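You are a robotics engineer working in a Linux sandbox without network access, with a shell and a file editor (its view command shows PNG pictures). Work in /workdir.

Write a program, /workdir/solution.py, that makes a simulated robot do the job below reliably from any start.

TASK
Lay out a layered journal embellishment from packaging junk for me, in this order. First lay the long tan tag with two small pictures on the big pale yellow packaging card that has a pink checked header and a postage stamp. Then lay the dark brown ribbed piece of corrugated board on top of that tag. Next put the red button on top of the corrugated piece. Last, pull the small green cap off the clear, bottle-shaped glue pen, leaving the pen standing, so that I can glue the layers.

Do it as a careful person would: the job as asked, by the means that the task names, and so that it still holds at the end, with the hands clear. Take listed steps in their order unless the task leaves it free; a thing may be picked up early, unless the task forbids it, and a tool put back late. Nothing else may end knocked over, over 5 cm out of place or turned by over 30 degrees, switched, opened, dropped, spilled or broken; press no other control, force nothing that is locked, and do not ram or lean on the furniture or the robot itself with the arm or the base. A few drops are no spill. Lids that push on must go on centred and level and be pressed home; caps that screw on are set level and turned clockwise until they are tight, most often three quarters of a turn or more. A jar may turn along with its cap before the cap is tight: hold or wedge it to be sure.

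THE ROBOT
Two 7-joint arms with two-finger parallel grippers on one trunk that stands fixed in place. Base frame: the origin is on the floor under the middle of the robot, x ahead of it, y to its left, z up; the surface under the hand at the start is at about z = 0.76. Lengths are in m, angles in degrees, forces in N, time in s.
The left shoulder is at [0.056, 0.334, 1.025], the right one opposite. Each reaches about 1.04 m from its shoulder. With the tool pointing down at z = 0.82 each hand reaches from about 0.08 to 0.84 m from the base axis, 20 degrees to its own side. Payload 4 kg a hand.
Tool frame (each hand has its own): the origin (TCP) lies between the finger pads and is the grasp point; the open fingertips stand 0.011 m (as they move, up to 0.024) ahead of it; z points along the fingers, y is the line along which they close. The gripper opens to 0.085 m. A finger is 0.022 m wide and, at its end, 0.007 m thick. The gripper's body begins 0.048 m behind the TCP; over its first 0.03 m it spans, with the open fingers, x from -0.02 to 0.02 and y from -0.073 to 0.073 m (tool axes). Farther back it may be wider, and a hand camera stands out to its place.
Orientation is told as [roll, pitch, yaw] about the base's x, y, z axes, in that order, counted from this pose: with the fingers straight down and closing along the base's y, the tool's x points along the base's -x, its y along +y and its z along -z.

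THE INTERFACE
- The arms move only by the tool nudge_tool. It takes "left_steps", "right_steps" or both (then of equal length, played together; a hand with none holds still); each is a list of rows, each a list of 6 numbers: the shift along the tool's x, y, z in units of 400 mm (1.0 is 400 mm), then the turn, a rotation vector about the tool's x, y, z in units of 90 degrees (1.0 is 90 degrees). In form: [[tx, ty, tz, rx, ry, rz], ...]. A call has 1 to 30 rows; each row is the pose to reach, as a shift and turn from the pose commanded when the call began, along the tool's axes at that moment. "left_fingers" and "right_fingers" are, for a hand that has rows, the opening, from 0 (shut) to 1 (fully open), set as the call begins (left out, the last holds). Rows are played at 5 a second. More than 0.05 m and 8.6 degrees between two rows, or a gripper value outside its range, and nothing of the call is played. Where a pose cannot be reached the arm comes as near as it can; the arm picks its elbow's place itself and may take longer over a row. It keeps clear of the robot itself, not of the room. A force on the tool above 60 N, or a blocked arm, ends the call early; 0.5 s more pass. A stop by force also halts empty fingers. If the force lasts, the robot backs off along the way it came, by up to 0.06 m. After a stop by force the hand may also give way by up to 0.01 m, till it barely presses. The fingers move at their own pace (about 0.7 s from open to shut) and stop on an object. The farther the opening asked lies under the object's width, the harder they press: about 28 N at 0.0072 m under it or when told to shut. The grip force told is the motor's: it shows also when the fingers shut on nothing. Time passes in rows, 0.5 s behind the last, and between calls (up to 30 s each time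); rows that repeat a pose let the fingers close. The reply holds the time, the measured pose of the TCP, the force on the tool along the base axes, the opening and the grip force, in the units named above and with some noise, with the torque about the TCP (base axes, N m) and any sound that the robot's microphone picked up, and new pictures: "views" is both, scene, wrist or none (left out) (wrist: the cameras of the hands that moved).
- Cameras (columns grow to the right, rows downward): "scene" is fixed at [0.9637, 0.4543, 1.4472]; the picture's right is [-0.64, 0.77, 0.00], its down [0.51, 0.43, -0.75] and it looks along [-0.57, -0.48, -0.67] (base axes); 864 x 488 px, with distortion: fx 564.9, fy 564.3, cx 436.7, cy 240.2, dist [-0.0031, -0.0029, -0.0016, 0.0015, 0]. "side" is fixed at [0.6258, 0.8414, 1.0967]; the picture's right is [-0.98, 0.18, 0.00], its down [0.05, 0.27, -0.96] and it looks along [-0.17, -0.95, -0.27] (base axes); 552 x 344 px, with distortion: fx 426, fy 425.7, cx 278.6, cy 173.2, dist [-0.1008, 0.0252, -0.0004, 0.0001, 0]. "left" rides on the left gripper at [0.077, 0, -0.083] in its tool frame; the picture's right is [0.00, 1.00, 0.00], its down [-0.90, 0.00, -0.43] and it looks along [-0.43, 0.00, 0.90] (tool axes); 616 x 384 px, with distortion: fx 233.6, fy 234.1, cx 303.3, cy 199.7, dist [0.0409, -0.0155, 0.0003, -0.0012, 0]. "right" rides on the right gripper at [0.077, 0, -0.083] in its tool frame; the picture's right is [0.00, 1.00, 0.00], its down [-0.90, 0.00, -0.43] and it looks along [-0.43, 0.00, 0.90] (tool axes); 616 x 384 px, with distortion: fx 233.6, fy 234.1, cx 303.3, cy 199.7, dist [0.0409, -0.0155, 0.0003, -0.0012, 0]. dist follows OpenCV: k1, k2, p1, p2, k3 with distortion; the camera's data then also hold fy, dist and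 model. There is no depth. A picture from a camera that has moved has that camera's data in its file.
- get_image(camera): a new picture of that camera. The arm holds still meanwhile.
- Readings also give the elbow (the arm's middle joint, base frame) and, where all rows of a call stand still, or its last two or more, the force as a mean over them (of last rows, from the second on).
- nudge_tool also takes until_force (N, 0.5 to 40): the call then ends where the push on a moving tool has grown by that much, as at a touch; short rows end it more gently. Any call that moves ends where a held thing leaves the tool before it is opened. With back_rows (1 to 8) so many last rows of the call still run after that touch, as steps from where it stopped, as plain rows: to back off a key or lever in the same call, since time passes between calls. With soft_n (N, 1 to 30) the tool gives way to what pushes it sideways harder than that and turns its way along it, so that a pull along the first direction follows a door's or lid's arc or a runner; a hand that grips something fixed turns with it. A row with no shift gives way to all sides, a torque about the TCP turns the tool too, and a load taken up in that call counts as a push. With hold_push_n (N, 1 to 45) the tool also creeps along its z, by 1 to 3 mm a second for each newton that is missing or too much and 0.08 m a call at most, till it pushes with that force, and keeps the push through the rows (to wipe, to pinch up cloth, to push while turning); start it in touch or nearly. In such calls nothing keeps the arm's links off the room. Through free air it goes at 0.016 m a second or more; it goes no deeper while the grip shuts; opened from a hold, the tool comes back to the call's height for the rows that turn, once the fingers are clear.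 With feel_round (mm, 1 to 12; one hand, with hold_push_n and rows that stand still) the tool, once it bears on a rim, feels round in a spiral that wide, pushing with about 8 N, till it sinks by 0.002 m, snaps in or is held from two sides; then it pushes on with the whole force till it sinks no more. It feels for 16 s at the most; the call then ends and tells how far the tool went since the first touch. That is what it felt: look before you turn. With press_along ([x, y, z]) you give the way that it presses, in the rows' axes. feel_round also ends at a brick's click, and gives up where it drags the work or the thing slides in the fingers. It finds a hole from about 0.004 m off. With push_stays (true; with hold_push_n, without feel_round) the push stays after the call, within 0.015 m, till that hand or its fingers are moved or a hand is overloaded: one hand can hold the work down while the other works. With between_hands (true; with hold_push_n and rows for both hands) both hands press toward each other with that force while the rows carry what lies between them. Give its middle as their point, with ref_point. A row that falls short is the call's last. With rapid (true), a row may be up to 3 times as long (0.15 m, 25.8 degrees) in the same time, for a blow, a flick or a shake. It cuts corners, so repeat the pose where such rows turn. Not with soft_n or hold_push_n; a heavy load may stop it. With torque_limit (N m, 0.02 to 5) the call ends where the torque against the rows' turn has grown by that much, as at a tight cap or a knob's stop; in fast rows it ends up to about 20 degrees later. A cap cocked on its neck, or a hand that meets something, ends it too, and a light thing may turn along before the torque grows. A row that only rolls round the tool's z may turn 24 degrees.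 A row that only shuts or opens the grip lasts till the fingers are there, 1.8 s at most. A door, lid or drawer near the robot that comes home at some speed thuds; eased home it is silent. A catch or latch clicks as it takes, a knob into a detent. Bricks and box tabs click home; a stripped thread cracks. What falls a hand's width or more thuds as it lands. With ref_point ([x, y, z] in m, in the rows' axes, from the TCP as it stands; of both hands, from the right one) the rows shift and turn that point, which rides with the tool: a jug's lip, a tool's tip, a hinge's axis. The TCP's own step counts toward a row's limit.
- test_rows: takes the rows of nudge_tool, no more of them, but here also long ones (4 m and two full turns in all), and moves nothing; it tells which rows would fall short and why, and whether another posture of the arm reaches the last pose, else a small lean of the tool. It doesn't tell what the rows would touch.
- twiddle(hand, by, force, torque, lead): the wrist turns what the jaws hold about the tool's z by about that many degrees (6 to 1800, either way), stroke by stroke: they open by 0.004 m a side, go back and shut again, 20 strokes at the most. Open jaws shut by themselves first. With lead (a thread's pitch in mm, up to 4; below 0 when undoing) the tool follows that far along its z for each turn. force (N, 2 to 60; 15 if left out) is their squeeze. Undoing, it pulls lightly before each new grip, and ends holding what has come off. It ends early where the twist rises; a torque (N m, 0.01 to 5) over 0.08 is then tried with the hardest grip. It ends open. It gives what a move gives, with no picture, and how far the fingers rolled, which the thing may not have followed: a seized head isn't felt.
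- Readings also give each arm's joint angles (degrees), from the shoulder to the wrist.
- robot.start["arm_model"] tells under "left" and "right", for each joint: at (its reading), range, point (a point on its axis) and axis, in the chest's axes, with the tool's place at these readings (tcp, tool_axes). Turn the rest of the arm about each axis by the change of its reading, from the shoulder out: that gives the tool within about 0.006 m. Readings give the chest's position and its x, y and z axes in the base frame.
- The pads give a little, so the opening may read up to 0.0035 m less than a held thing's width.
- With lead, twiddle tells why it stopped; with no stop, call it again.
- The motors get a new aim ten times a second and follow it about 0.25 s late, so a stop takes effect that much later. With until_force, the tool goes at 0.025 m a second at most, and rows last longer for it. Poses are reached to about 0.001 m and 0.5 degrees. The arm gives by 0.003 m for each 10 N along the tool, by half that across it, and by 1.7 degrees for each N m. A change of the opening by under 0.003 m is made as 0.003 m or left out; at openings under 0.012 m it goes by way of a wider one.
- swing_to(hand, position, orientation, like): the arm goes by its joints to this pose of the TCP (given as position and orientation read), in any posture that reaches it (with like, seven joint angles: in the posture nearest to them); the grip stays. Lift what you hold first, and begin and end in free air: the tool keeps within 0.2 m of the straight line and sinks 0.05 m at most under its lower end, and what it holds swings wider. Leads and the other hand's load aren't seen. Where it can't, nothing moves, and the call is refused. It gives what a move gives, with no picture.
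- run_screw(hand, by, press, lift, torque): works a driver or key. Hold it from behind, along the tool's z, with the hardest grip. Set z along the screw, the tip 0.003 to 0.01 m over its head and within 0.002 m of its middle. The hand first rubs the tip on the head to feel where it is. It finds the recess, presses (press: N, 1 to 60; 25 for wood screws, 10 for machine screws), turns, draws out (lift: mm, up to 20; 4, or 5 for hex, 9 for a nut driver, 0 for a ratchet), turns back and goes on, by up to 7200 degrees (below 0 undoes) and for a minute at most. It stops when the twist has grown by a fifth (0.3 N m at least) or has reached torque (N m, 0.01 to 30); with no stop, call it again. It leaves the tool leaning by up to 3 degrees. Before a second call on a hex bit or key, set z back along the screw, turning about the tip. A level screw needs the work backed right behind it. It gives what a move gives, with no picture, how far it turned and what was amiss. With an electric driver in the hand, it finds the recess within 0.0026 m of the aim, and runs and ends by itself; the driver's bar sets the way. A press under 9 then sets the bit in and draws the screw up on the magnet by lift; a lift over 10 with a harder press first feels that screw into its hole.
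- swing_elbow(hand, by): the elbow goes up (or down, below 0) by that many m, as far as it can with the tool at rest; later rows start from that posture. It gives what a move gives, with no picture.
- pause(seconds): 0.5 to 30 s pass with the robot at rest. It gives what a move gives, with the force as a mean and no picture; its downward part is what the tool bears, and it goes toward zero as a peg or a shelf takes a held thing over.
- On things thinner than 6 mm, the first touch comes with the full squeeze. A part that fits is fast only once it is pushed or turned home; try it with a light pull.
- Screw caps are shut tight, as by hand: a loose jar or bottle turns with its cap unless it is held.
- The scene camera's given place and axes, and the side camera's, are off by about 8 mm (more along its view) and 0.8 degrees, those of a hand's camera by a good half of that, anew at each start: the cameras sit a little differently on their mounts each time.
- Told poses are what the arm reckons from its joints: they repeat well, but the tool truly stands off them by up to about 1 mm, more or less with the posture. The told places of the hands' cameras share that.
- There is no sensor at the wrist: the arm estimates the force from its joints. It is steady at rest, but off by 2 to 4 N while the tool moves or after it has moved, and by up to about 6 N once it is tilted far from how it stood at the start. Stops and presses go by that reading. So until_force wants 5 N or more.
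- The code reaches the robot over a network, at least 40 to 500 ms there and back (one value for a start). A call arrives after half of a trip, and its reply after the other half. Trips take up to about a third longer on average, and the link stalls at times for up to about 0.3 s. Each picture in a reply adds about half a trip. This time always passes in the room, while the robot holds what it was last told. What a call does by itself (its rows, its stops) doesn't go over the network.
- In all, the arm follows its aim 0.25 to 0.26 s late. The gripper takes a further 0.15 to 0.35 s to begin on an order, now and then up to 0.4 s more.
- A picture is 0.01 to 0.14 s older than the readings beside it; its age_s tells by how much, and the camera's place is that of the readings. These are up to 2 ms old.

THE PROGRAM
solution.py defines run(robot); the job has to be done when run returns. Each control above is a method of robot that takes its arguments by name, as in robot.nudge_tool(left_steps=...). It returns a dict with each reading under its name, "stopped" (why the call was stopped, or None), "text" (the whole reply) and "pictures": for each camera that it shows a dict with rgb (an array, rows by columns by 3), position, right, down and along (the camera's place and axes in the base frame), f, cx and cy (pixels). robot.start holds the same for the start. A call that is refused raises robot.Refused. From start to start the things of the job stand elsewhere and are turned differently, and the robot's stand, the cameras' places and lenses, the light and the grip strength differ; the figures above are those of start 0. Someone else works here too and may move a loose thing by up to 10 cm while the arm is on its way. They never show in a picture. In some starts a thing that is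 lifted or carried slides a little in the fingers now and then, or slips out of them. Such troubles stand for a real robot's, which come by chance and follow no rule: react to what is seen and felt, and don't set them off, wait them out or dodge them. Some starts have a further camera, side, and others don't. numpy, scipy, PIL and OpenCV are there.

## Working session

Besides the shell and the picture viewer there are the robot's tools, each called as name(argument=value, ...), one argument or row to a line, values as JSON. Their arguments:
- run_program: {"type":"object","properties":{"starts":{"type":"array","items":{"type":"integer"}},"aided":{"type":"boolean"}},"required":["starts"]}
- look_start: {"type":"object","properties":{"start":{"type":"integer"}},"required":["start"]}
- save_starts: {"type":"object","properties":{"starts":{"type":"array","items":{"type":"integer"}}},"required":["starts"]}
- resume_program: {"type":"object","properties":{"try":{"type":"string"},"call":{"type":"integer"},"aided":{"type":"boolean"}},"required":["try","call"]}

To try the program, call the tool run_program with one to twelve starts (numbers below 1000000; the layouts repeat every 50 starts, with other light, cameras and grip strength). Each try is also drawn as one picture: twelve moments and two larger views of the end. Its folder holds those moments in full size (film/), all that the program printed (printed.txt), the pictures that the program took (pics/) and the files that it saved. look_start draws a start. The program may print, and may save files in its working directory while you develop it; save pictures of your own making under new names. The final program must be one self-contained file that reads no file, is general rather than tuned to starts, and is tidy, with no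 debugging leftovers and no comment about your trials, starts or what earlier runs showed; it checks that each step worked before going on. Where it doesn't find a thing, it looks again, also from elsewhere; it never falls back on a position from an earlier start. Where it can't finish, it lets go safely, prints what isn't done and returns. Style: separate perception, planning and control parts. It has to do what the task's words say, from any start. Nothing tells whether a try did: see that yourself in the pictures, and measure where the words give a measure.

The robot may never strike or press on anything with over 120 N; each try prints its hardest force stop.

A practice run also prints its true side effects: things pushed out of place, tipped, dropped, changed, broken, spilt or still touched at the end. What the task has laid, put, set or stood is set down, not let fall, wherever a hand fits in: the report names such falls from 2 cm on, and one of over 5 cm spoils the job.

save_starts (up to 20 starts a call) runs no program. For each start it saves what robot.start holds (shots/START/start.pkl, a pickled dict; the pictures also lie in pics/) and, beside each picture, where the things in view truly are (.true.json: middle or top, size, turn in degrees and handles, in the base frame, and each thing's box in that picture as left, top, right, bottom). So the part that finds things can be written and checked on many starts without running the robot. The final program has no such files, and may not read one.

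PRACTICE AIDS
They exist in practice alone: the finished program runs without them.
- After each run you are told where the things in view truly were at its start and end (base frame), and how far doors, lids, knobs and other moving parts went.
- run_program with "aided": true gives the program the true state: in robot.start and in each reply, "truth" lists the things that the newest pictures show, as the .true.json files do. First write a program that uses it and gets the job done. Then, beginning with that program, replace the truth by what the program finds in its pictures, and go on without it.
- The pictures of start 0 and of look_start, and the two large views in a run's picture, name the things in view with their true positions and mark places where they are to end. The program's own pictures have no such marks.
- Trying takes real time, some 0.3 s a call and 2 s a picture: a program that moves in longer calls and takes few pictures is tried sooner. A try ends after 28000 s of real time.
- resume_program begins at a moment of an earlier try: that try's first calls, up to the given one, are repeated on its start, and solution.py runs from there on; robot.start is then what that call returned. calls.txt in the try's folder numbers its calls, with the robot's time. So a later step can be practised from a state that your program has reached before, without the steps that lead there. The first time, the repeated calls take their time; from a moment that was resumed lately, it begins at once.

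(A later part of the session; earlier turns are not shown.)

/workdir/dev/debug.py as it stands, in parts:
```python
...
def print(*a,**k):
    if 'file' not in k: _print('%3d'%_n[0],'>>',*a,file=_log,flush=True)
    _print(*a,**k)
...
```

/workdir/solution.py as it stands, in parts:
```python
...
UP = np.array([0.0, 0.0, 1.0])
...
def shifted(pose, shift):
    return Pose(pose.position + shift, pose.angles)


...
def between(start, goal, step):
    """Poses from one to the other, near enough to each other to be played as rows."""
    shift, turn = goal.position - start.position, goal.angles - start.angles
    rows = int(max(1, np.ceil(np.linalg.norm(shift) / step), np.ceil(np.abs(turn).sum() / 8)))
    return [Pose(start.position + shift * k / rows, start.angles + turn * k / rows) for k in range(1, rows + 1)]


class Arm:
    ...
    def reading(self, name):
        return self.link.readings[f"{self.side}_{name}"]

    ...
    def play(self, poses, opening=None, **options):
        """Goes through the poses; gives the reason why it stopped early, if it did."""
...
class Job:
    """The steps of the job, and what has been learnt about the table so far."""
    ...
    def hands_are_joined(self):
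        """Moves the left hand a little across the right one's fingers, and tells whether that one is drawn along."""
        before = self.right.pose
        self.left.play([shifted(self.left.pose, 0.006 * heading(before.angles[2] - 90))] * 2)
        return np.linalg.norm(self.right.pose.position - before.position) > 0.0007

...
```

```bash
cd /workdir; cat src/f_job* | sed -n 1,420p
```

```text
# ======================================================================================================================
# The job
# ======================================================================================================================

# Places over the table for the left hand's camera (x, y, yaw, height); the right hand's are their mirror images.
NEAR_LOOKOUTS = [(0.52, 0.25, 90, 0.32), (0.53, 0.06, 130, 0.24), (0.42, 0.16, 180, 0.31), (0.5, 0.14, 240, 0.17)]
FAR_LOOKOUTS = [(0.7, 0.14, 170, 0.31), (0.76, 0.02, 100, 0.33), (0.64, -0.02, 100, 0.33), (0.66, 0.3, 120, 0.33),
                (0.45, 0.4, 190, 0.3)]
TRIES = 7  # of each step
FAULTS = (Trouble, ArithmeticError, ValueError, cv2.error)  # all but the first come of pictures that show too little
HOVER, CARRY = 0.03, 0.018  # the fingertips' height over the table before they come down, and while they carry
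TAG_CARRY = 0.022  # the height of the tag's lower end, which sinks if it slides in the fingers


class Job:
    """The steps of the job, and what has been learnt about the table so far."""

    def __init__(self, robot):
        self.link = Link(robot)
        self.arms = {side: Arm(self.link, side) for side in SIGN}
        self.left, self.right = self.arms["left"], self.arms["right"]
        self.edge = self.map = None
        self.places = dict.fromkeys(LOWER_LAYERS)  # of the things that lie on the table, by name, as last known
        self.pinches = Counter()  # how often each has been pinched
        self.cap = None  # the cap's middle while it is on the pen
        self.standing_pen = None  # while the right hand is at the pen: a view of it before it was touched

    # ---- Looking ----

    def free_arm(self, side):
        """This side's arm, once the other is out of its way."""
        self.arms["left" if side == "right" else "right"].park()
        return self.arms[side]

    def views_from(self, side, lookouts):
        arm, sign = self.free_arm(side), SIGN[side]
        for x, y, yaw, height in lookouts:
            arm.travel(look_pose(side, (x, sign * y), sign * yaw, height), FULL_OPENING)
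            yield arm.look()

    def survey(self):
        """Finds how the hands' cameras sit, where the table ends and what lies on it."""
        views = []
        for side in ("right", "left"):
            arm, own = self.arms[side], []
            arm.park()
            for lookouts in (NEAR_LOOKOUTS, FAR_LOOKOUTS):
                own += self.views_from(side, lookouts)
                arm.mount, agreeing = fit_mount(own, (0.5, 0.15 * SIGN[side]))
                if agreeing > 80:
                    break
            views += [view.remounted(arm.mount) for view in own]
        self.edge = find_table_edge(views)
        if self.edge is None:
            raise Trouble("the table's edge was not found")
        views += self.views_from("left", FAR_LOOKOUTS[:3])
        self.map = TableMap(self.edge)
        for view in sorted(views, key=lambda view: -view.position[2]):
            self.map.update(view)
        for shape in (TAG, CARD, PIECE, BUTTON):
            self.places[shape.name] = find_flat(views, shape, self.edge)
        self.cap = find_cap(views)

    def lower_layers(self, shape):
        """The (shape, place) pairs of the layers that the thing could come to lie on."""
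        return [(layer, self.places[layer.name]) for layer in LOWER_LAYERS[shape.name] if self.places[layer.name]]

    def spot(self, view, shape, reach, least_seen):
        """Finds the thing near its last known place; keeps and gives the new place, or gives None."""
        place = find_flat([view], shape, self.edge, self.places[shape.name].centre, reach, least_seen)
        if place:
            under = sum(layer.thickness for layer, where in self.lower_layers(shape)
                        if beyond(layer, where, place.centre) < 0)
            place = self.places[shape.name] = place._replace(centre=at_height(place.centre, TABLE + under))
        return place

    def glance(self, arm, shape):
        return self.spot(arm.look(), shape, 0.05, 0.4)

    def look_over(self, shape, side):
        """Looks at the thing's last known place from above; gives its new place or None."""
        known = self.places[shape.name]
        arm = self.free_arm(side or nearest_side(known.centre))
        for turn, height in ((0, 0.24), (50, 0.33), (-50, 0.33)):
            yaw = easiest_yaw(arm.side, known.centre) + turn
            arm.travel(look_pose(arm.side, known.centre, yaw, height), FULL_OPENING)
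            view = arm.look()
            self.map.update(view)
            if self.spot(view, shape, 0.03, 0.75) or self.spot(view, shape, 0.14, 0.75):
                return self.places[shape.name]
        return None

    def locate(self, shape, side=None):
        """Looks for the thing where it was last seen, and then all over the table."""
        place = self.places[shape.name] and self.look_over(shape, side)
        for lookouts, looker in product((NEAR_LOOKOUTS, FAR_LOOKOUTS), SIGN):
            found = not place and find_flat(self.views_from(looker, lookouts), shape, self.edge)
            if found:
                self.places[shape.name] = found
                place = self.look_over(shape, side)
        if not place:
            raise Trouble(f"the {shape.name} was not found")
        return place

    def gap_at(self, *shapes):
        return self.map.clearance([(shape, self.places[shape.name]) for shape in shapes])

    def hover(self, arm, shape, pose_for, opening):
        """Brings the fingers over the thing and looks once more, since it may have been moved meanwhile."""
        for _ in range(3):
            before = self.places[shape.name]
            arm.travel(shifted(pose_for(before), HOVER * UP), FULL_OPENING)
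            place = self.glance(arm, shape)
            if not place:
                break
            if level_distance(place.centre, before.centre) < 0.008:
                arm.set_fingers(opening)
                return place
        raise Trouble(f"the {shape.name} is no longer where it was")

    # ---- The tag ----

    def push_tag(self, stroke):
        arm = self.free_arm(stroke.side)
        planned = self.places[TAG.name]
        tag = self.hover(arm, TAG, lambda place: stroke_poses(stroke, place)[0], stroke.opening)
        if level_distance(tag.centre, planned.centre) > 0.008 or abs(wrap(tag.angle - planned.angle, 0, 180)) > 6:
            return
        poses = stroke_poses(stroke, tag)
        above = arm.touch_down(poses[0])
        if above > 0.003:
            raise Trouble("something is under the fingers")
        stopped = arm.play([shifted(pose, (above - 0.001) * UP) for pose in poses[1:]])
        end = stroke.course[-1]
        arm.move(shifted(arm.pose, 0.003 * UP - 0.002 * heading(end[2])), shifted(arm.pose, HOVER * UP), step=0.015)
        self.map.take_away(TAG, tag)
        self.places[TAG.name] = Place(at_height(end, TABLE), tag.angle + end[2] - stroke.course[0, 2])
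        if stopped:
            raise Trouble(f"the push was stopped: {stopped}")

    def bring_tag_to_edge(self):
        stroke, movable = None, [BUTTON, PIECE]
        for _ in range(16):
            tag = self.locate(TAG)
            if ready_to_grip(tag, self.edge):
                return
            stroke = plan_push(tag, self.edge, self.gap_at(TAG), stroke)
            if stroke:
                self.push_tag(stroke)
            else:
                self.clear_the_way(tag, movable)
        raise Trouble("the tag did not get to the table's edge")

    def clear_the_way(self, tag, movable):
        """Takes the nearest of these other layers away from the tag, and off the list."""
        distances = [level_distance(self.locate(shape).centre, tag.centre) for shape in movable]
        if min(distances, default=1) > 0.2:
            raise Trouble("no way was found to slide the tag")
        self.set_aside(movable.pop(np.argmin(distances)), np.array([self.edge + 0.12, max(0.1, tag.centre[1] + 0.25)]))

    def grip_tag(self):
        """Takes the overhanging end between the fingers and lifts the tag; gives how deep it is held."""
        arm, tag = self.free_arm("right"), self.places[TAG.name]
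        direction, depth = wrap(tag.angle, 0, 180), min(DEEPEST_GRIP, overhang_depth(tag, self.edge))
        far_end = at_height(tag.centre, TABLE + TAG.thickness) + TAG_HALF_LENGTH * heading(direction)
        pose = raised_tag_pose(far_end, direction, depth, 0)
        beside = shifted(pose, 0.05 * heading(90))
        arm.park()
        arm.swing(SIDEWAYS, SIDEWAYS_JOINTS)
        arm.move(shifted(beside, 0.05 * UP), beside, step=0.025, opening=0.032)
        arm.move(pose, step=0.008)
        arm.set_fingers(0.016)
        arm.play([raised_tag_pose(far_end, direction, depth, slope) for slope in np.linspace(2, TAG_SLOPE, 10)])
        arm.set_fingers(0.0)
        if not arm.holds(thickest=0.005):
            raise Trouble("the fingers shut on nothing")
        arm.rise(TAG_CARRY, 0.005)
        return depth

    def carry_tag(self, depth):
        """Takes the tag over the card while the left hand watches both; gives the landing to aim for."""
        arm, watcher = self.right, self.left
        watcher.travel(look_pose("left", self.places[CARD.name].centre + (0.0, 0.07, 0), 180, 0.28), FULL_OPENING)
        for short in (0.185, 0.0):
            view = watcher.look()
            self.spot(view, CARD, 0.12, 0.4)
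            far_end, direction = tag_landing(self.places[CARD.name])
            self.places[TAG.name] = Place(far_end - (TAG_HALF_LENGTH + short) * heading(direction), direction)
            if not short:
                far_end = far_end - find_tag_slide(view, *held_end(arm.pose, depth), TAG_SLOPE + TAG_DROOP, self.edge)
            over_card = shifted(raised_tag_pose(far_end, direction, depth), TAG_CARRY * UP)
            arm.move(shifted(over_card, -short * heading(direction)), step=0.02)
        return far_end, direction

    def put_tag(self, far_end, direction, depth):
        arm = self.right
        arm.move(shifted(raised_tag_pose(far_end, direction, depth), 0.002 * UP), step=0.004)
        arm.set_fingers(0.02)
        arm.play(tag_lowering_poses(far_end, direction, depth, 0.02))
        arm.move(shifted(arm.pose, -0.035 * heading(direction)), step=0.003)
        arm.move(shifted(arm.pose, 0.08 * UP - 0.05 * heading(direction)))

    def lay_tag(self):
        card, tag = self.locate(CARD, "left"), self.locate(TAG)
        if not lies_on(TAG, tag.centre, card, AMPLE) and not inward_stroke(tag, card):
            self.bring_tag_to_edge()
            depth = self.grip_tag()
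            self.put_tag(*self.carry_tag(depth), depth)
            tag, card = self.locate(TAG, "left"), self.glance(self.left, CARD) or self.places[CARD.name]
        if not lies_on(TAG, tag.centre, card) and inward_stroke(tag, card):
            self.push_tag(inward_stroke(tag, card))
            tag, card = self.locate(TAG, "left"), self.glance(self.left, CARD) or card
        if not lies_on(TAG, tag.centre, card, AMPLE):
            raise Trouble("the tag did not end on the card")

    # ---- The piece and the button ----

    def pick(self, arm, shape, pose_for=None):
        """Pinches the thing and lifts it a little; gives how far its middle is ahead of the fingers' in the hand's yaw.

        The hand comes from above, unless `pose_for` gives another pose for the thing's place.
        """
        pinch, layers = PINCHES[shape.name], self.lower_layers(shape)
        gap_at, tried = self.gap_at(shape, *(layer for layer, _ in layers)), self.pinches[shape.name]
        self.pinches[shape.name] += 1
        pose_for = pose_for or (lambda place: pinch_pose(arm.side, shape, place, self.edge, gap_at, layers, tried))
        place = self.hover(arm, shape, pose_for, pinch.opening)
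        pose = pose_for(place)
        above = arm.touch_down(pose, feeling_depth(place.centre))
        if above > 0.004:
            raise Trouble("something is under the fingers")
        arm.move(shifted(pose, (above + tip_length(pinch.width) - tip_length(pinch.opening) - 0.0007) * UP))
        narrowing = pinch.taper * place.local(pose.position)[0]
        arm.set_fingers(pinch.squeeze - narrowing)
        if not arm.holds(pinch.width - narrowing - 0.004, pinch.width - narrowing + 0.008):
            raise Trouble(f"the fingers did not get hold of the {shape.name}")
        arm.rise(CARRY, 0.006)
        return (place.centre - backed_off(pose, -tip_length(pinch.opening)).position) @ heading(pose.angles[2])

    def carry(self, arm, shape, goal):
        """Takes the held thing, low over the table, to above the goal."""
        try:
            arm.move(Pose(at_height(goal.position, TABLE + CARRY + tip_length(arm.opening)), goal.angles), step=0.025)
        finally:
            self.places[shape.name] = Place(at_height(arm.pose.position, TABLE), 0.0)
        if not arm.holds():
            raise Trouble(f"the {shape.name} slipped out")

    def put(self, arm, shape, target, goal):
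        """Sets the held thing down at the target, which the hand does in the pose `goal`."""
        self.carry(arm, shape, goal)
        arm.touch_down(goal, 0.0, 0.003)
        if not arm.holds():
            arm.rise(0.005)
        arm.set_fingers(arm.opening + 0.011)
        arm.rise(HOVER, 0.008)
        self.places[shape.name] = Place(target, 0.0)

    def set_aside(self, shape, near):
        place = self.locate(shape)
        sides = [side for side in ("right", "left") if reaches_upright(side, place.centre)]
        arm = self.free_arm(nearest_side(place.centre) if len(sides) != 1 else sides[0])
        spot = free_spot(self.edge, self.gap_at(shape), near, 0.035 + np.abs(shape.outline).max(), SIGN)
        self.pick(arm, shape)
        self.put(arm, shape, spot, tips_pose(arm.side, spot, arm.pose.angles[2], arm.opening))
        self.locate(shape, arm.side)

    def is_laid(self, shape, support):
        """Whether the thing lies on the middle of the support; after several pinches, well on it will do."""
        factor = AMPLE if self.pinches[shape.name] > 3 else 1.0
        return lies_on(shape, self.places[shape.name].centre, self.places[support.name], factor)

    def stack(self, shape, support):
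        """Lays the thing on the middle of the support, with the fingers closing across the support."""
        place = self.locate(shape)
        if place.centre[1] < -0.16 or place.centre[1] < 0 and not reaches_upright("left", place.centre):
            self.set_aside(shape, np.array([self.edge + 0.15, 0.0]))
        base = self.locate(support, "left")
        if self.is_laid(shape, support):
            return
        arm, yaw = self.left, wrap(base.angle, easiest_yaw("left", base.centre), 180)
        ahead = self.pick(arm, shape)
        if level_distance(arm.pose.position, base.centre) > 0.12:
            self.carry(arm, shape, tips_pose("left", base.centre + 0.16 * heading(yaw), yaw, arm.opening))
        top = base.centre + support.thickness * UP
        self.put(arm, shape, top, tips_pose("left", top - ahead * heading(yaw), yaw, arm.opening))
        self.locate(shape, "left")
        self.locate(support, "left")
        if not self.is_laid(shape, support):
            raise Trouble(f"the {shape.name} did not end on the middle of the {support.name}")

    # ---- The pen ----

    def locate_cap(self):
        views = []
        if self.cap is not None:
            lookouts = [(*(self.cap[:2] + offset), 100, 0.33) for offset in ((-0.19, -0.06), (-0.06, 0.02))]
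            views += self.views_from("left", lookouts)
        for side in ("left", "right", None):
            self.cap = find_cap(views)
            if self.cap is not None:
                return self.cap
            if side:
                views += self.views_from(side, FAR_LOOKOUTS[1:4] + NEAR_LOOKOUTS[:2])
        raise Trouble("the glue pen's cap was not found")

    def sight_cap(self):
        """Finds the cap anew from where the two hands are; gives the right hand's view."""
        view = self.right.look()
        cap = find_cap([view, self.left.look()])
        if cap is None or level_distance(cap, self.cap) > 0.015:
            raise Trouble("the glue pen is no longer where it was")
        self.cap = cap
        return view

    def hold_pen(self):
        """Takes the pen's body in the right hand, with the left one waiting near the cap."""
        holder, puller = self.right, self.left
        cap = self.locate_cap()
        self.free_arm("right").travel(backed_off(pen_hold_pose(cap), 0.08, 0.07), 0.062)
        holder.move(backed_off(pen_hold_pose(cap), 0.06), step=0.02)
        puller.travel(backed_off(cap_grip_pose(cap), 0.09), 0.032)
        self.standing_pen = self.sight_cap()
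        hold = pen_hold_pose(self.cap)
        holder.move(backed_off(hold, 0.04), hold, step=0.008)
        puller.move(backed_off(cap_grip_pose(self.cap), 0.04), step=0.02)
        self.sight_cap()
        holder.set_fingers(0.012)
        if not holder.holds(0.02, 0.04):
            raise Trouble("the fingers did not get hold of the pen")

    def hands_are_joined(self):
        """Moves the left hand a little across the right one's fingers, and tells whether that one is drawn along."""
        before = self.right.pose
        self.left.play([shifted(self.left.pose, 0.006 * heading(before.angles[2] - 90))] * 2)
        return np.linalg.norm(self.right.pose.position - before.position) > 0.0007

    def pull_cap(self):
        """The holding arm springs back as the cap comes off; it eases up first, so that the pen doesn't knock."""
        holder, puller = self.right, self.left
        self.hold_pen()
        self.sight_cap()
        puller.move(cap_grip_pose(self.cap), step=0.006)
        puller.set_fingers(0.0)
        if not (puller.holds(0.008, 0.017) and holder.holds()):
            raise Trouble("the fingers did not get hold of the cap")
        grip, width = puller.pose, holder.opening
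        holder.play([shifted(holder.pose, 0.003 * UP)])
        puller.play(between(grip, shifted(grip, 0.025 * UP), 0.0013))
        if self.hands_are_joined() or abs(holder.opening - width) > 0.0015:  # the pen has come up with its cap
            puller.set_fingers(0.032)
        holder.play(between(holder.pose, shifted(holder.pose, -0.029 * UP), 0.0015), until_force=5)
        if shows_green_at(holder.look(), self.cap):
            raise Trouble("the cap stayed on the pen")

    def release_pen(self):
        holder, before, self.standing_pen = self.right, self.standing_pen, None
        holder.set_fingers(0.062)
        holder.move(backed_off(holder.pose, 0.04), step=0.008)
        holder.move(before.hand, step=0.02)
        if likeness(before, holder.look(), self.cap - 0.085 * UP, self.cap - 0.015 * UP) < 0.5:
            print("The glue pen may not be standing as it did.")

    # ---- The cap ----

    def lower_cap(self):
        """Takes the cap that was pulled off over the holding hand, and stands it on the nearest bare place."""
        arm = self.left
        spot = free_spot(self.edge, self.gap_at(), self.cap, 0.04, ["left"])
        rest = shifted(cap_grip_pose(self.cap), spot + CAP_HALF_LENGTH * UP - self.cap)
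        self.places[CAP.name] = Place(at_height((spot + self.cap) / 2, TABLE), 0.0)
        if not arm.holds():
            raise Trouble("the cap slipped out")
        raised = shifted(arm.pose, 0.012 * UP)
        past_holder = shifted(raised, 0.11 * heading(bearing(spot - self.cap)))
        arm.move(raised, past_holder, shifted(rest, 0.03 * UP), step=0.025)
        self.places[CAP.name] = Upright(spot, 0.0)
        arm.touch_down(rest, slack=0.004)
        arm.set_fingers(0.03)
        arm.move(backed_off(arm.pose, 0.04, 0.03), step=0.01)

    def fetch_cap(self, cap, spot):
        """Brings the cap out from beside the pen, each time from another direction in case something is in the way."""
        directions = fetching_directions(cap, self.cap)
        if not directions:
            raise Trouble("the cap lies too near the glue pen")
        direction = directions[self.pinches[CAP.name] % len(directions)]
        arm = self.free_arm("left" if direction < 0 else "right")
        self.pick(arm, CAP, lambda place: fetching_pose(arm.side, place, direction))
        held = self.places[CAP.name].centre
        self.put(arm, CAP, spot, shifted(arm.pose, spot - held - CARRY * UP))

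    def turn_cap(self, cap, spot):
        arm = self.free_arm("right" if reaches_upright("right", cap.centre) else "left")
        self.pick(arm, CAP)
        yaw = arm.pose.angles[2] + RIGHTING_DIRECTION - self.places[CAP.name].angle
        self.put(arm, CAP, spot, tips_pose(arm.side, spot, yaw, arm.opening))

    def right_cap(self):
        arm = self.free_arm("right")
        self.pick(arm, CAP, lambda place: righting_pose(place, RIGHTING_SLOPES[0]))
        poses = [righting_pose(self.places[CAP.name], slope) for slope in np.linspace(*RIGHTING_SLOPES, 6)]
        arm.move(*(shifted(pose, CARRY * UP) for pose in poses[1:]))
        arm.touch_down(poses[-1])
        arm.set_fingers(0.03)
        arm.move(backed_off(arm.pose, 0.04), backed_off(arm.pose, 0.04, 0.08), step=0.01)
        arm.park()

    def put_cap_down(self):
        """Leaves the cap standing on the table, also if it has fallen on the way."""
        if self.standing_pen:
            self.lower_cap()
            self.release_pen()
        for _ in range(6):
            self.locate(CAP, "left")
            cap = self.locate(CAP, "left")  # now from straight above
            if isinstance(cap, Upright):
                return
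            spot = free_spot(self.edge, self.gap_at(CAP), np.array([self.edge + 0.17, 0.0]), 0.06, SIGN)
            if ready_to_right(cap, spot):
```

```bash
cd /workdir; ls runs/051_start46/pics | tr '\n' ' '; echo; ls runs/051_start46/film; for s in 40 41 42 44; do echo == $s; ls runs/051_start$s/pics | wc -l; done; cat src/f_job* | sed -n 420,520p
```

```text
000_left.json 000_left.png 000_right.json 000_right.png 000_scene.json 000_scene.png 000_side.json 000_side.png 005_right.json 005_right.png 007_right.json 007_right.png 010_right.json 010_right.png 012_right.json 012_right.png 018_left.json 018_left.png 020_left.json 020_left.png 023_left.json 023_left.png 025_left.json 025_left.png 028_left.json 028_left.png 030_left.json 030_left.png 033_left.json 033_left.png 036_left.json 036_left.png 038_left.json 038_left.png 040_left.json 040_left.png 046_right.json 046_right.png 057_left.json 057_left.png 062_right.json 062_right.png 071_right.json 071_right.png 073_right.json 073_right.png 082_right.json 082_right.png 084_right.json 084_right.png 092_right.json 092_right.png 095_right.json 095_right.png 103_right.json 103_right.png 105_right.json 105_right.png 113_right.json 113_right.png 126_left.json 126_left.png 128_left.json 128_left.png 140_left.json 140_left.png 141_left.json 141_left.png 146_right.json 146_right.png 150_left.json 150_left.png 153_left.json 153_left.png 168_left.json 168_left.png 170_left.json 170_left.png 175_right.json 175_right.png 177_right.json 177_right.png 179_right.json 179_right.png 193_right.json 193_right.png 197_left.json 197_left.png 200_left.json 200_left.png 215_left.json 215_left.png 217_left.json 217_left.png 219_left.json 219_left.png 221_left.json 221_left.png 227_right.json 227_right.png 228_left.json 228_left.png 231_right.json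 231_right.png 232_left.json 232_left.png 234_right.json 234_right.png 235_left.json 235_left.png 244_right.json 244_right.png 251_right.json 251_right.png 257_left.json 257_left.png 259_left.json 259_left.png 261_left.json 261_left.png 263_left.json 263_left.png 265_left.json 265_left.png 267_left.json 267_left.png 270_left.json 270_left.png 272_left.json 272_left.png 274_left.json 274_left.png 276_left.json 276_left.png 290_left.json 290_left.png 292_left.json 292_left.png 296_right.json 296_right.png 314_left.json 314_left.png 316_left.json 316_left.png 320_right.json 320_right.png 336_left.json 336_left.png 338_left.json 338_left.png 342_right.json 342_right.png 358_left.json 358_left.png 360_left.json 360_left.png 362_left.json 362_left.png 363_left.json 363_left.png 364_left.json 364_left.png 365_left.json 365_left.png 
00_0s.png
01_32s.png
02_89s.png
03_122s.png
04_157s.png
05_196s.png
06_233s.png
07_293s.png
08_365s.png
09_455s.png
10_563s.png
11_662s.png
== 40
128
== 41
120
== 42
104
== 44
100
            if ready_to_right(cap, spot):
                self.right_cap()
            elif in_the_open(cap, self.cap):
                self.turn_cap(cap, spot)
            else:
                self.fetch_cap(cap, spot)
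        raise Trouble("the cap does not stand")

    # ---- The whole ----

    def finish(self):
        """Makes sure that the layers still lie as they were laid, and takes the hands away."""
        card = self.locate(CARD, "left")
        tag, piece, button = (self.glance(self.left, shape) for shape in (TAG, PIECE, BUTTON))
        if not (tag and lies_on(TAG, tag.centre, card, AMPLE)):
            self.lay_tag()
        if not (piece and self.is_laid(PIECE, TAG)):
            self.stack(PIECE, TAG)
        if not (button and self.is_laid(BUTTON, PIECE)):
            self.stack(BUTTON, PIECE)
        self.free_arm("left").park()

    def withdraw(self, arm):
        """Sets down what the hand holds, lets go and takes it away."""
        if arm is self.right and self.standing_pen:
            self.release_pen()
        elif arm.holds():
            low = Pose(at_height(arm.pose.position, TABLE + tip_length(arm.opening)), arm.pose.angles)
            arm.play(between(arm.pose, low, 0.003), until_force=5)
            arm.set_fingers(arm.opening + 0.015)
        if arm.pose.position[2] < ABOVE_ALL:
            eased = shifted(arm.pose, 0.015 * UP)
            arm.play(between(arm.pose, eased, 0.005) + between(eased, backed_off(eased, 0.05), 0.01))
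        arm.park()

    def attempt(self, step, *arguments):
        for left_over in reversed(range(TRIES)):
            try:
                return step(*arguments)
            except FAULTS as trouble:
                print(f"Trouble: {trouble}.")
                for arm in (self.left, self.right) if self.standing_pen else (self.right, self.left):
                    with suppress(Trouble):
                        self.withdraw(arm)
                if not left_over:
                    raise


def run(robot):
    job = Job(robot)
    steps = [("looking over the table", job.survey),
             ("laying the tag on the card", job.lay_tag),
             ("laying the corrugated piece on the tag", job.stack, PIECE, TAG),
             ("putting the red button on the piece", job.stack, BUTTON, PIECE),
             ("pulling the cap off the glue pen", job.pull_cap),
             ("setting the cap down", job.put_cap_down),
             ("checking the layers and clearing the hands", job.finish)]
    try:
        while steps:
            job.attempt(*steps[0][1:])
            print(f"Done: {steps.pop(0)[0]}.")
    except FAULTS as trouble:
        print(f"Stopped: {trouble}. Not done: {'; '.join(step[0] for step in steps)}.")
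```

```bash
cd /workdir; python3 - <<'E'
import cv2,numpy as np,json
d='runs/051_start46/pics/'
names=['234_right','235_left','244_right','251_right','257_left','259_left','272_left','276_left','292_left','316_left','338_left','360_left']
ims=[]
for n in names:
    im=cv2.resize(cv2.imread(d+n+'.png'),(410,256),interpolation=cv2.INTER_AREA)
    cv2.putText(im,n,(4,18),0,0.6,(0,0,255),2); ims.append(im)
cv2.imwrite('/tmp/o.png',np.vstack([np.hstack(ims[i:i+3]) for i in range(0,12,3)]))
E
```

```text
(no output)
```

View /tmp/o.png

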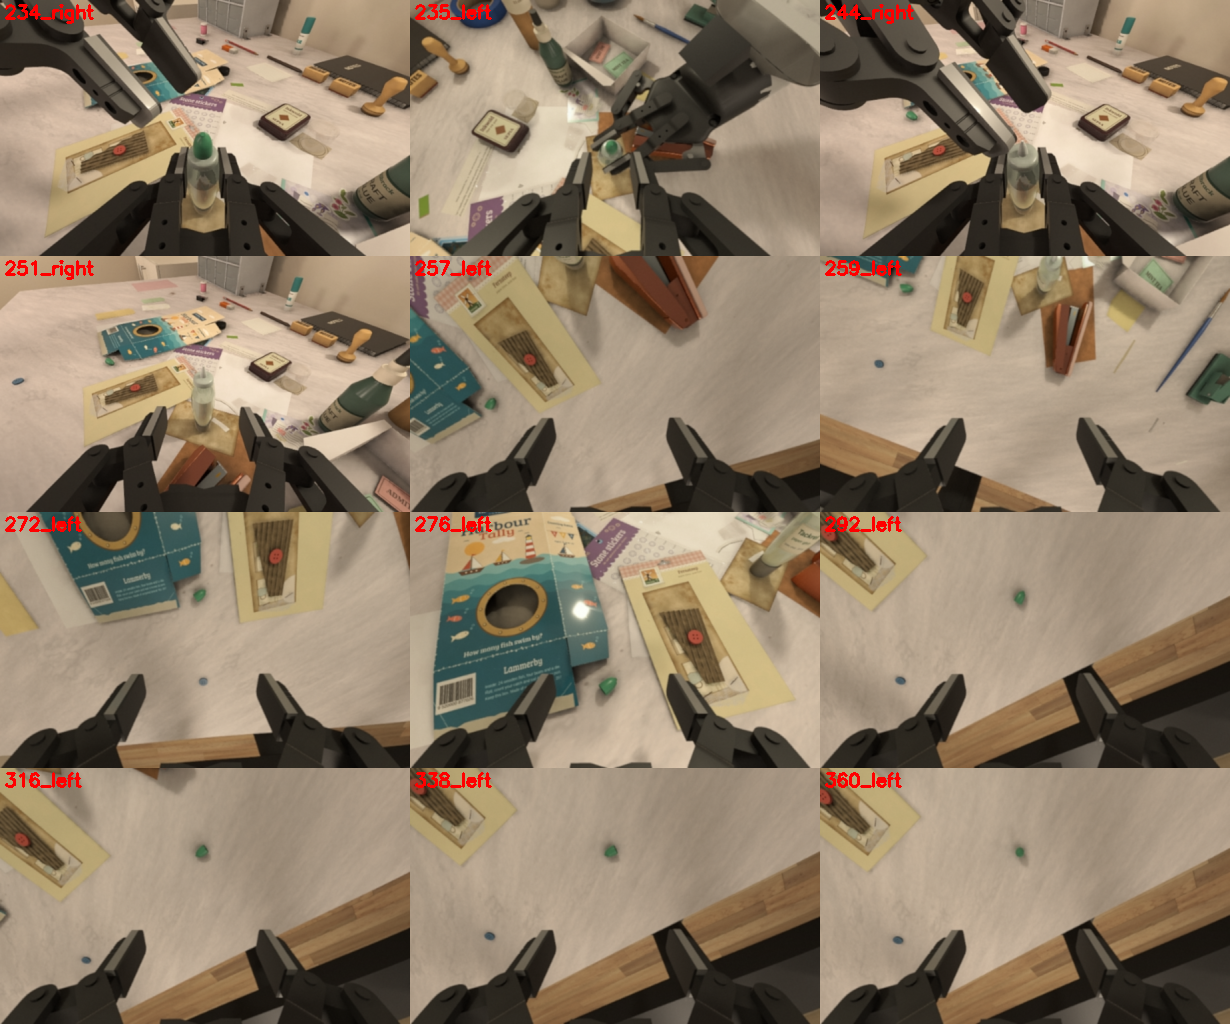

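```bash
cd /workdir; ls src dev; cat src/e_*; cat dev/build.sh
```

```text
dev:
base.py
build.sh
cam.py
debug.py
e1.py
e10.py
e11.py
e12.py
e13.py
e14.py
e15.py
e16.py
e17.py
e18.py
e19.py
e2.py
e3.py
e4.py
e5.py
e6.py
e7.py
e8.py
e9.py
ends.py
kin.py
lg.sh
lib.py
mont.py
pen.sh
push.py
sub.py
sum.sh
t_brown.py
t_cal.py
t_cal2.py
t_cal3.py
t_cap.py
t_cap2.py
t_col.py
t_exp.py
t_find.py
t_loop.py
t_plan.py
t_zoom.py
x1.py
x2.py

src:
a_head.py
b_camera.py
c_things.py
d_planning.py
e_control.py
f_job.py
# ======================================================================================================================
# Control
# ======================================================================================================================

PARKING = {side: Pose(np.array([0.4, 0.44 * sign, 1.0]), np.array([0, 0, 120.0 * sign])) for side, sign in SIGN.items()}
PARKING_JOINTS = {side: [15 * sign, 20, 0, 95, 0, 65, 70] for side, sign in SIGN.items()}
ABOVE_ALL = 0.92  # from this height of the TCP on, the fingers clear the pen
SIDEWAYS = Pose(np.array([0.33, -0.17, 0.93]), np.array([-70, 0, 45.0]))  # the right hand on its way to grip the tag
SIDEWAYS_JOINTS = [70, 45, -17, 121, 55, 88, 95]


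class Link:
    """The robot and its newest readings."""

    def __init__(self, robot):
        self.robot, self.readings = robot, robot.start

    def call(self, control, **arguments):
        """Runs a control that moves; gives the reason why it stopped early, if it did."""
        try:
            self.readings = getattr(self.robot, control)(**arguments)
        except self.robot.Refused as refusal:
            raise Trouble(f"{control} was refused: {refusal}") from None
        return self.readings["stopped"]


def between(start, goal, step):
    """Poses from one to the other, near enough to each other to be played as rows."""
    shift, turn = goal.position - start.position, goal.angles - start.angles
    rows = int(max(1, np.ceil(np.linalg.norm(shift) / step), np.ceil(np.abs(turn).sum() / 8)))
    return [Pose(start.position + shift * k / rows, start.angles + turn * k / rows) for k in range(1, rows + 1)]


class Arm:
    """One arm with its gripper and camera."""

    def __init__(self, link, side):
        self.link, self.side = link, side
        self.mount, self.asked_opening = np.zeros(6), FULL_OPENING
        self.yaw_guide = 0.0  # near the true yaw, to tell in which turn the told one is meant

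    def reading(self, name):
        return self.link.readings[f"{self.side}_{name}"]

    @property
    def pose(self):
        roll, pitch, yaw = self.reading("orientation")
        return Pose(np.array(self.reading("position"), float), np.array([roll, pitch, wrap(yaw, self.yaw_guide)]))

    @property
    def opening(self):
        return float(self.reading("grip_width"))

    def holds(self, thinnest=0.0003, thickest=FULL_OPENING):
        """Whether something that thick keeps the fingers apart, as their opening or their force shows."""
        held_open = self.opening > self.asked_opening + 0.002 or not self.asked_opening
        return thinnest < self.opening < thickest and (held_open or self.reading("gripper_force") > 4)

    def is_at(self, goal, within=0.004):
        turn = Rotation.from_matrix(tool_axes(self.pose.angles).T @ tool_axes(goal.angles))
        return np.linalg.norm(self.pose.position - goal.position) < within and turn.magnitude() < np.radians(2.5)

    def look(self):
        picture = self.link.robot.get_image(camera=self.side)["pictures"][self.side]
        return View(picture, self.pose, self.opening, self.mount)

    def play(self, poses, opening=None, **options):
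        """Goes through the poses; gives the reason why it stopped early, if it did."""
        if opening is not None:
            self.asked_opening = min(opening, FULL_OPENING)
            options[f"{self.side}_fingers"] = self.asked_opening / FULL_OPENING
        while poses:
            start = self.pose
            poses = between(start, poses[0], 0.045) + poses[1:]
            axes, part, poses = tool_axes(start.angles), poses[:20], poses[20:]
            rows = [np.r_[axes.T @ (pose.position - start.position) / 0.4,
                          Rotation.from_matrix(axes.T @ tool_axes(pose.angles)).as_rotvec(degrees=True) / 90].tolist()
                    for pose in part]
            self.yaw_guide = (start.angles[2] + part[-1].angles[2]) / 2
            stopped = self.link.call("nudge_tool", **{f"{self.side}_steps": rows}, **options)
            if stopped:
                return stopped
        return None

    def move(self, *goals, step=0.04, opening=None):
        """Goes through the goals in straight lines and makes sure that it has come to the last."""
        poses = [self.pose]
        for goal in goals:
            poses += between(poses[-1], goal, step)
        stopped = self.play(poses[1:], opening)
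        if not stopped and not self.is_at(goals[-1]):
            stopped = self.play(between(self.pose, goals[-1], step))
        if stopped or not self.is_at(goals[-1]):
            raise Trouble(f"the {self.side} hand fell short: {stopped or 'out of reach'}")

    def travel(self, goal, opening=None):
        """Goes up, across and down; a hand that is above everything on the table sinks as it goes across."""
        start = self.pose
        top = max(goal.position[2], min(start.position[2], ABOVE_ALL))
        raised = shifted(start, max(0.0, top - start.position[2]) * UP)
        self.move(raised, Pose(at_height(goal.position, top), goal.angles), goal, opening=opening)

    def rise(self, distance, step=0.02):
        self.move(shifted(self.pose, distance * UP), step=step)

    def set_fingers(self, opening):
        self.play([self.pose] * 2, opening)

    def swing(self, goal, joints):
        """Goes through free air to the goal, in the posture nearest to these joint angles."""
        self.yaw_guide = goal.angles[2]
        orientation = [float(wrap(angle)) for angle in goal.angles]
        stopped = self.link.call("swing_to", hand=self.side, position=goal.position.tolist(),
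                                 orientation=orientation, like=joints)
        if stopped or not self.is_at(goal, 0.01):
            raise Trouble(f"the {self.side} hand fell short: {stopped or 'out of reach'}")

    def park(self):
        """Takes the hand out of the way and the arm back to a posture with room in all its joints."""
        if self.is_at(PARKING[self.side], 0.01):
            return
        start = self.pose
        if start.position[2] < 0.97:
            inward = min(0.0, 0.5 - start.position[0]) * heading(0)
            top = shifted(start, max(0.0, ABOVE_ALL - start.position[2]) * UP)
            clear = Pose(at_height(start.position + inward, 0.97), start.angles)
            self.play(between(start, top, 0.04) + between(top, clear, 0.04))
        self.swing(PARKING[self.side], PARKING_JOINTS[self.side])

    def touch_down(self, goal, deeper=0.005, slack=0.002):
        """Comes down till the hand bears on something, `deeper` than the goal at most; gives its height over that."""
        stopped = self.play(between(self.pose, shifted(goal, 0.008 * UP), 0.005), until_force=10)
        if stopped:
            raise Trouble(f"the {self.side} hand did not get down: {stopped}")
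        last = np.inf
        for _ in range(5):
            stopped = self.play(between(self.pose, shifted(goal, -deeper * UP), 0.002), until_force=5)
            if stopped and "force" not in stopped:
                raise Trouble(f"the {self.side} hand was stopped: {stopped}")
            above = self.pose.position[2] - goal.position[2]
            if above < slack or last - above < 0.0007:  # a stop higher up may be a false one: it counts once it repeats
                return above
            last = above
        return last


#!/bin/sh
cd /workdir; cat src/[a-z]_*.py > solution.py; [ "$1" = debug ] && cat dev/debug.py >> solution.py; python3 -m py_compile solution.py && wc -l solution.py
```

```bash
cd /workdir; grep -n -A14 "def pen_hold_pose\|def cap_grip_pose\|def shows_green_at\|def find_cap(" solution.py | head -150; cat dev/pen.sh; sed -n 195,212p runs/051_start46/calls.txt
```

```text
525:def find_cap(views):
526-    """The middle of the green cap on the standing pen, from the two views that fix it best; or None."""
527-    best, cap = 0.0, None
528-    sights = [(view.position, *spot) for view in views for spot in green_spots(view)]
529-    for pair in combinations(sights, 2):
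530-        spread = np.linalg.norm(np.cross(pair[0][1], pair[1][1]))
531-        if spread < 0.18 or np.linalg.norm(pair[0][0] - pair[1][0]) < 0.04:
532-            continue
533-        across = [np.eye(3) - np.outer(ray, ray) for _, ray, _ in pair]
534-        point = np.linalg.solve(sum(across), sum(m @ origin for m, (origin, _, _) in zip(across, pair)))
535-        miss = np.linalg.norm(across[0] @ (point - pair[0][0]))
536-        sized = all(0.009 < width * (point - origin) @ ray < 0.021 for origin, ray, width in pair)
537-        if sized and miss < 0.004 and abs(point[2] - TABLE - CAP_HEIGHT) < 0.015 and spread / (miss + 0.002) > best:
538-            best, cap = spread / (miss + 0.002), at_height(point, TABLE + CAP_HEIGHT)
539-    return cap
--
542:def shows_green_at(view, point):
543-    offset = point - view.position
544-    return any(np.linalg.norm(np.cross(ray, offset)) < 0.008 for ray, _ in green_spots(view))
545-
546-
547-def likeness(first, second, foot, top):
548-    """How alike two views from about one place show an upright thing between these points, from -1 to 1."""
549-    across = heading(bearing(foot - first.position) + 90) * np.linspace(-0.022, 0.022, 44)[:, None]
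550-    points = np.linspace(foot, top, 100)[:, None] + across
551-    a, b = (cv2.remap(view.rgb, np.float32(view.pixels(points)), None, cv2.INTER_AREA) for view in (first, second))
552-    return float(cv2.matchTemplate(b, a[4:-4, 6:-6], cv2.TM_CCOEFF_NORMED).max())
553-
554-
555-# ======================================================================================================================
556-# Planning
--
883:def pen_hold_pose(cap):
884-    """The fingers take the flatter sides above the belly, where a pull neither turns the pen nor draws it out."""
885-    return slanted_pose("right", cap - 0.03 * UP, (64, 55, 45, 35), 20, 0.005 * UP)
886-
887-
888:def cap_grip_pose(cap):
889-    """The fingers reach down to the cap's base, since higher up it tapers."""
890-    return slanted_pose("left", cap - CAP_HALF_LENGTH * UP, (-55, -45, -35), 45, HEEL)
891-
892-
893-def backed_off(pose, distance, rise=0.0):
894-    """The same pose, this far back along the tool and this much higher."""
895-    return shifted(pose, rise * UP - distance * tool_axes(pose.angles)[:, 2])
896-
897-
898-# ---- A fallen cap is brought into the open, turned to lie along the right hand, and tilted up onto its base. ----
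899-
900-RIGHTING_DIRECTION, RIGHTING_SLOPES = 88, (104, 22)
901-
902-
#!/bin/sh
# pen.sh NNN : the numbers of the cap pull
for d in /workdir/runs/$1_*; do python3 - $d <<'P'
import sys,re
L=open(sys.argv[1]+'/log.txt').read().split('\n')
out=[]
for i,l in enumerate(L):
    m=re.search(r'(\w+)<(hold_pen|pull_cap|attempt)<\S+ ([rl]) \[.*?, .*?, (.*?)\].*Fz (\S+) w (\S+) (\S+)',l)
    if m and (m[1] in('set_fingers','pull_cap')) and (m[2]!='attempt' or m[1]=='pull_cap'): out.append('%s z%s F%s w%s g%s |'%(m[3],m[4][2:],m[5],m[6][3:],m[7].split('.')[0]))
    if 'joined' in l and '<' not in l: out.append(l.split('joined')[1]+' |')
pen=[l for l in L if '~ glue pen' in l]
print(sys.argv[1].split('/')[-1],' '.join(out),'pen',pen[-1].split(']')[1].split()[0] if pen else '-')
P
done
195 411.3 s get_image
196 413.6 s nudge_tool
197 414.8 s nudge_tool
198 414.9 s get_image
199 415.1 s get_image
200 416.8 s nudge_tool
201 416.9 s get_image
202 417.0 s get_image
203 419.2 s nudge_tool
204 420.6 s nudge_tool
205 421.4 s nudge_tool
206 426.1 s nudge_tool
207 427.0 s nudge_tool
208 428.4 s nudge_tool
209 430.5 s nudge_tool
210 430.6 s get_image
211 433.1 s nudge_tool
212 436.2 s nudge_tool
```

```bash
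cd /workdir; cat src/[a-z]_*.py > solution.py; cat >> solution.py <<'E'


def run(robot):
    job = Job(robot)
    holder, puller = job.right, job.left
    puller.asked_opening, holder.asked_opening = 0.0, 0.012
    puller.yaw_guide, holder.yaw_guide = puller.reading("orientation")[2], holder.reading("orientation")[2]

    def show(tag, pictures=False):
        for arm in (holder, puller):
            print(tag, arm.side, arm.reading("position"), arm.reading("orientation"), "F", arm.reading("wrist_force"),
                  "w", arm.opening, "g", arm.reading("gripper_force"))
        print("   stopped:", job.link.readings.get("stopped"))
        if pictures:
            for side in ("right", "left"):
                r = robot.get_image(camera=side)
                for t in r.get("truth", []):
                    if "glue pen" in str(t.get("name", t)):
                        print("   ", side, t)
    show("start")
    grip, width = puller.pose, holder.opening
    print(puller.play(between(grip, shifted(grip, 0.025 * UP), 0.0013)))
    show("pulled")
    print(job.link.readings["text"])
    print("joined", job.hands_are_joined())
    show("tested", True)
E
python3 -m py_compile solution.py
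```

```text
(no output)
```

resume_program(
  try="051_start46",
  call=205,
  aided=true,
)

```text
start 46: the program ran to its end; ended at 427 s after 4 calls; force stops 0; side effects: glue pen is still touched; glue pen/cap is still touched; picture: runs/052_start46/film.png
truly, at the start (base frame, m): finished kraft tag middle [0.572, 0.072, 0.761], turned 100.0 degrees; cream hang card with a checked header middle [0.777, 0.145, 0.762], turned -85.0 degrees; piece of inked corrugated board middle [0.487, 0.051, 0.761], turned 4.0 degrees; red button middle [0.572, -0.206, 0.761], turned -169.0 degrees; glue pen middle [0.836, 0.032, 0.818], turned -116.0 degrees; blue button middle [0.565, 0.27, 0.761], turned -90.0 degrees; blue side tab of the game carton middle [0.767, 0.269, 0.772], turned to -0.0 degrees (shut -5.0, open 150.0); barcode flap of the game carton middle [0.739, 0.352, 0.772], turned to -0.0 degrees (shut -5.0, open 150.0); cap of the glue pen middle [0.835, 0.031, 0.871], turned -116.0 degrees; plain white card middle [0.803, 0.157, 0.76], turned -97.0 degrees; strip of white gauze middle [0.695, -0.28, 0.761], its own corners [[0.673, -0.21, 0.761], [0.681, -0.355, 0.76], [0.717, -0.353, 0.76], [0.707, -0.207, 0.762]], 96% lying open
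truly, at the end (base frame, m): finished kraft tag middle [0.757, 0.155, 0.762], turned -173.0 degrees; cream hang card with a checked header middle [0.777, 0.145, 0.762], turned -85.0 degrees; piece of inked corrugated board middle [0.758, 0.147, 0.764], turned 109.0 degrees; red button middle [0.759, 0.152, 0.767], turned 171.0 degrees; glue pen middle [0.836, 0.032, 0.821], turned -116.0 degrees; cap of the glue pen middle [0.829, 0.033, 0.896], turned -118.0 degrees; aged tan card middle [0.839, 0.035, 0.761], turned -134.0 degrees; strip of tape backing middle [0.862, 0.023, 0.762], its own corners [[0.853, 0.034, 0.763], [0.863, 0.008, 0.762], [0.871, 0.01, 0.762], [0.859, 0.038, 0.763]], 100% lying open; stapler arm middle [0.78, -0.028, 0.774], turned to -0.0 degrees (shut 0.0, open 7.0); thin torn strip middle [0.892, 0.051, 0.76], its own corners [[0.879, 0.07, 0.76], [0.896, 0.027, 0.76], [0.899, 0.027, 0.76], [0.897, 0.053, 0.76]], 100% lying open; brown kraft card middle [0.81, -0.039, 0.76], turned -56.0 degrees; staple magazine middle [0.777, -0.05, 0.774], turned to -0.0 degrees (shut 0.0, open 4.0); scrap of clear film middle [0.917, 0.035, 0.761], its own corners [[0.901, 0.053, 0.761], [0.91, 0.013, 0.761], [0.939, 0.02, 0.761], [0.92, 0.056, 0.761]], 100% lying open; angular white scrap middle [0.913, -0.002, 0.76], turned -71.0 degrees; rose-gold stapler middle [0.779, -0.061, 0.774], turned 13.0 degrees; small postmarked scrap middle [0.921, -0.032, 0.761], turned -76.0 degrees
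truly, parts that move: blue side tab of the game carton turns from -5 (shut) to 150 (open) degrees: -0 at the start, -0.1 to -0 on the way, -0.1 at the end; barcode flap of the game carton turns from -5 (shut) to 150 (open) degrees: -0 at the start, -0.2 to -0 on the way, -0.2 at the end; punch lever turns from 0 (shut) to 22 (open) degrees: -0 at the start, -0 to -0 on the way, -0 at the end; staple magazine turns from 0 (shut) to 4 (open) degrees: -0 at the start, -0 to -0 on the way, -0 at the end; stapler arm turns from 0 (shut) to 7 (open) degrees: -0 at the start, -0 to -0 on the way, -0 at the end; narrow dust flap of the white box turns from 155 (shut) to 0 (open) degrees: -0 at the start, -0 to -0 on the way, -0 at the end
start right [0.8326, 0.0264, 0.8451] [0.0, 69.9, -115.9] F [-0.8, -2.2, -4.2] w 0.0265 g 34.7
start left [0.8294, 0.0381, 0.8878] [-0.3, 45.1, 125.0] F [-2.0, 1.0, 2.8] w 0.0124 g 34.4
   stopped: None
None
pulled right [0.8325, 0.0266, 0.8463] [-0.2, 70.0, -116.1] F [0.6, -3.1, -2.0] w 0.0265 g 34.7
pulled left [0.8288, 0.0376, 0.9113] [-0.2, 45.0, 125.0] F [-1.6, 1.0, 1.0] w 0.0124 g 35.0
   stopped: None
time_s: 426.0
left_position: [0.8288, 0.0376, 0.9113]
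left_orientation: [-0.2, 45.0, 125.0]
left_wrist_force: [-1.6, 1.0, 1.0]
left_torque: [-0.11, -0.11, 0.12]
left_grip_width: 0.0124
left_gripper_force: 35.0
left_joint angles: [9.3, 58.7, -1.7, 52.5, -44.3, 43.1, 71.5]
left_elbow: [0.416, 0.277, 1.2431]
right_position: [0.8325, 0.0266, 0.8463]
right_orientation: [-0.2, 70.0, -116.1]
right_wrist_force: [0.6, -3.1, -2.0]
right_torque: [0.26, -0.25, 0.18]
right_grip_width: 0.0265
right_gripper_force: 34.7
right_joint angles: [-6.7, 80.6, -43.1, 53.1, -48.8, 30.6, 112.4]
right_elbow: [0.471, -0.385, 1.098]
left joints allow a turn about the tool's z of: [150.0, -250.0]
chest position: [0.0001, 0.0, 1.0248]
chest axes: [[1.0, 0.0, 0.0], [0.0, 1.0, 0.0], [0.0, 0.0, 1.0]]
heard: pop
joined False
tested right [0.8325, 0.0266, 0.8464] [-0.2, 70.0, -116.1] F [0.6, -3.0, -1.9] w 0.0265 g 34.8
tested left [0.824, 0.0406, 0.9114] [-0.2, 45.0, 125.0] F [-1.5, 0.8, 1.4] w 0.0124 g 35.3
   stopped: None
    right {'name': 'glue pen', 'centre': [0.836, 0.032, 0.821], 'size': [0.036, 0.029, 0.114], 'yaw': -116.0, 'tilt': 3, 'foot_top_z': [0.764, 0.879]}
    right {'name': 'cap of the glue pen', 'centre': [0.829, 0.033, 0.896], 'size': [0.014, 0.014, 0.019], 'yaw': -118.0, 'tilt': 3, 'foot_top_z': [0.886, 0.906]}
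    left {'name': 'glue pen', 'centre': [0.836, 0.032, 0.821], 'size': [0.036, 0.029, 0.114], 'yaw': -116.0, 'tilt': 3, 'foot_top_z': [0.764, 0.879]}
    left {'name': 'cap of the glue pen', 'centre': [0.829, 0.033, 0.896], 'size': [0.014, 0.014, 0.019], 'yaw': -118.0, 'tilt': 3, 'foot_top_z': [0.886, 0.906]}
```

```bash
cd /workdir; cat src/[a-z]_*.py > solution.py; cat >> solution.py <<'E'


def run(robot):
    job = Job(robot)
    holder, puller = job.right, job.left
    puller.asked_opening, holder.asked_opening = 0.0, 0.012
    puller.yaw_guide, holder.yaw_guide = puller.reading("orientation")[2], holder.reading("orientation")[2]

    def show(tag, pictures=False):
        for arm in (holder, puller):
            print(tag, arm.side, arm.reading("position"), arm.reading("orientation"), "F", arm.reading("wrist_force"),
                  "w", arm.opening, "g", arm.reading("gripper_force"))
        print("   stopped:", job.link.readings.get("stopped"), "heard:", job.link.readings.get("heard"),
              [l for l in job.link.readings.get("text", "").split("\n") if "heard" in l], job.link.readings["time_s"])
        if pictures:
            for side in ("right", "left"):
                r = robot.get_image(camera=side)
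                for t in r.get("truth", []):
                    if "glue pen" in str(t.get("name", t)):
                        print("   ", side, t)
    show("pulled")
    print(sorted(robot.start))
    print("joined", job.hands_are_joined())
    show("tested", True)
E
python3 -m py_compile solution.py
```

```text
(no output)
```

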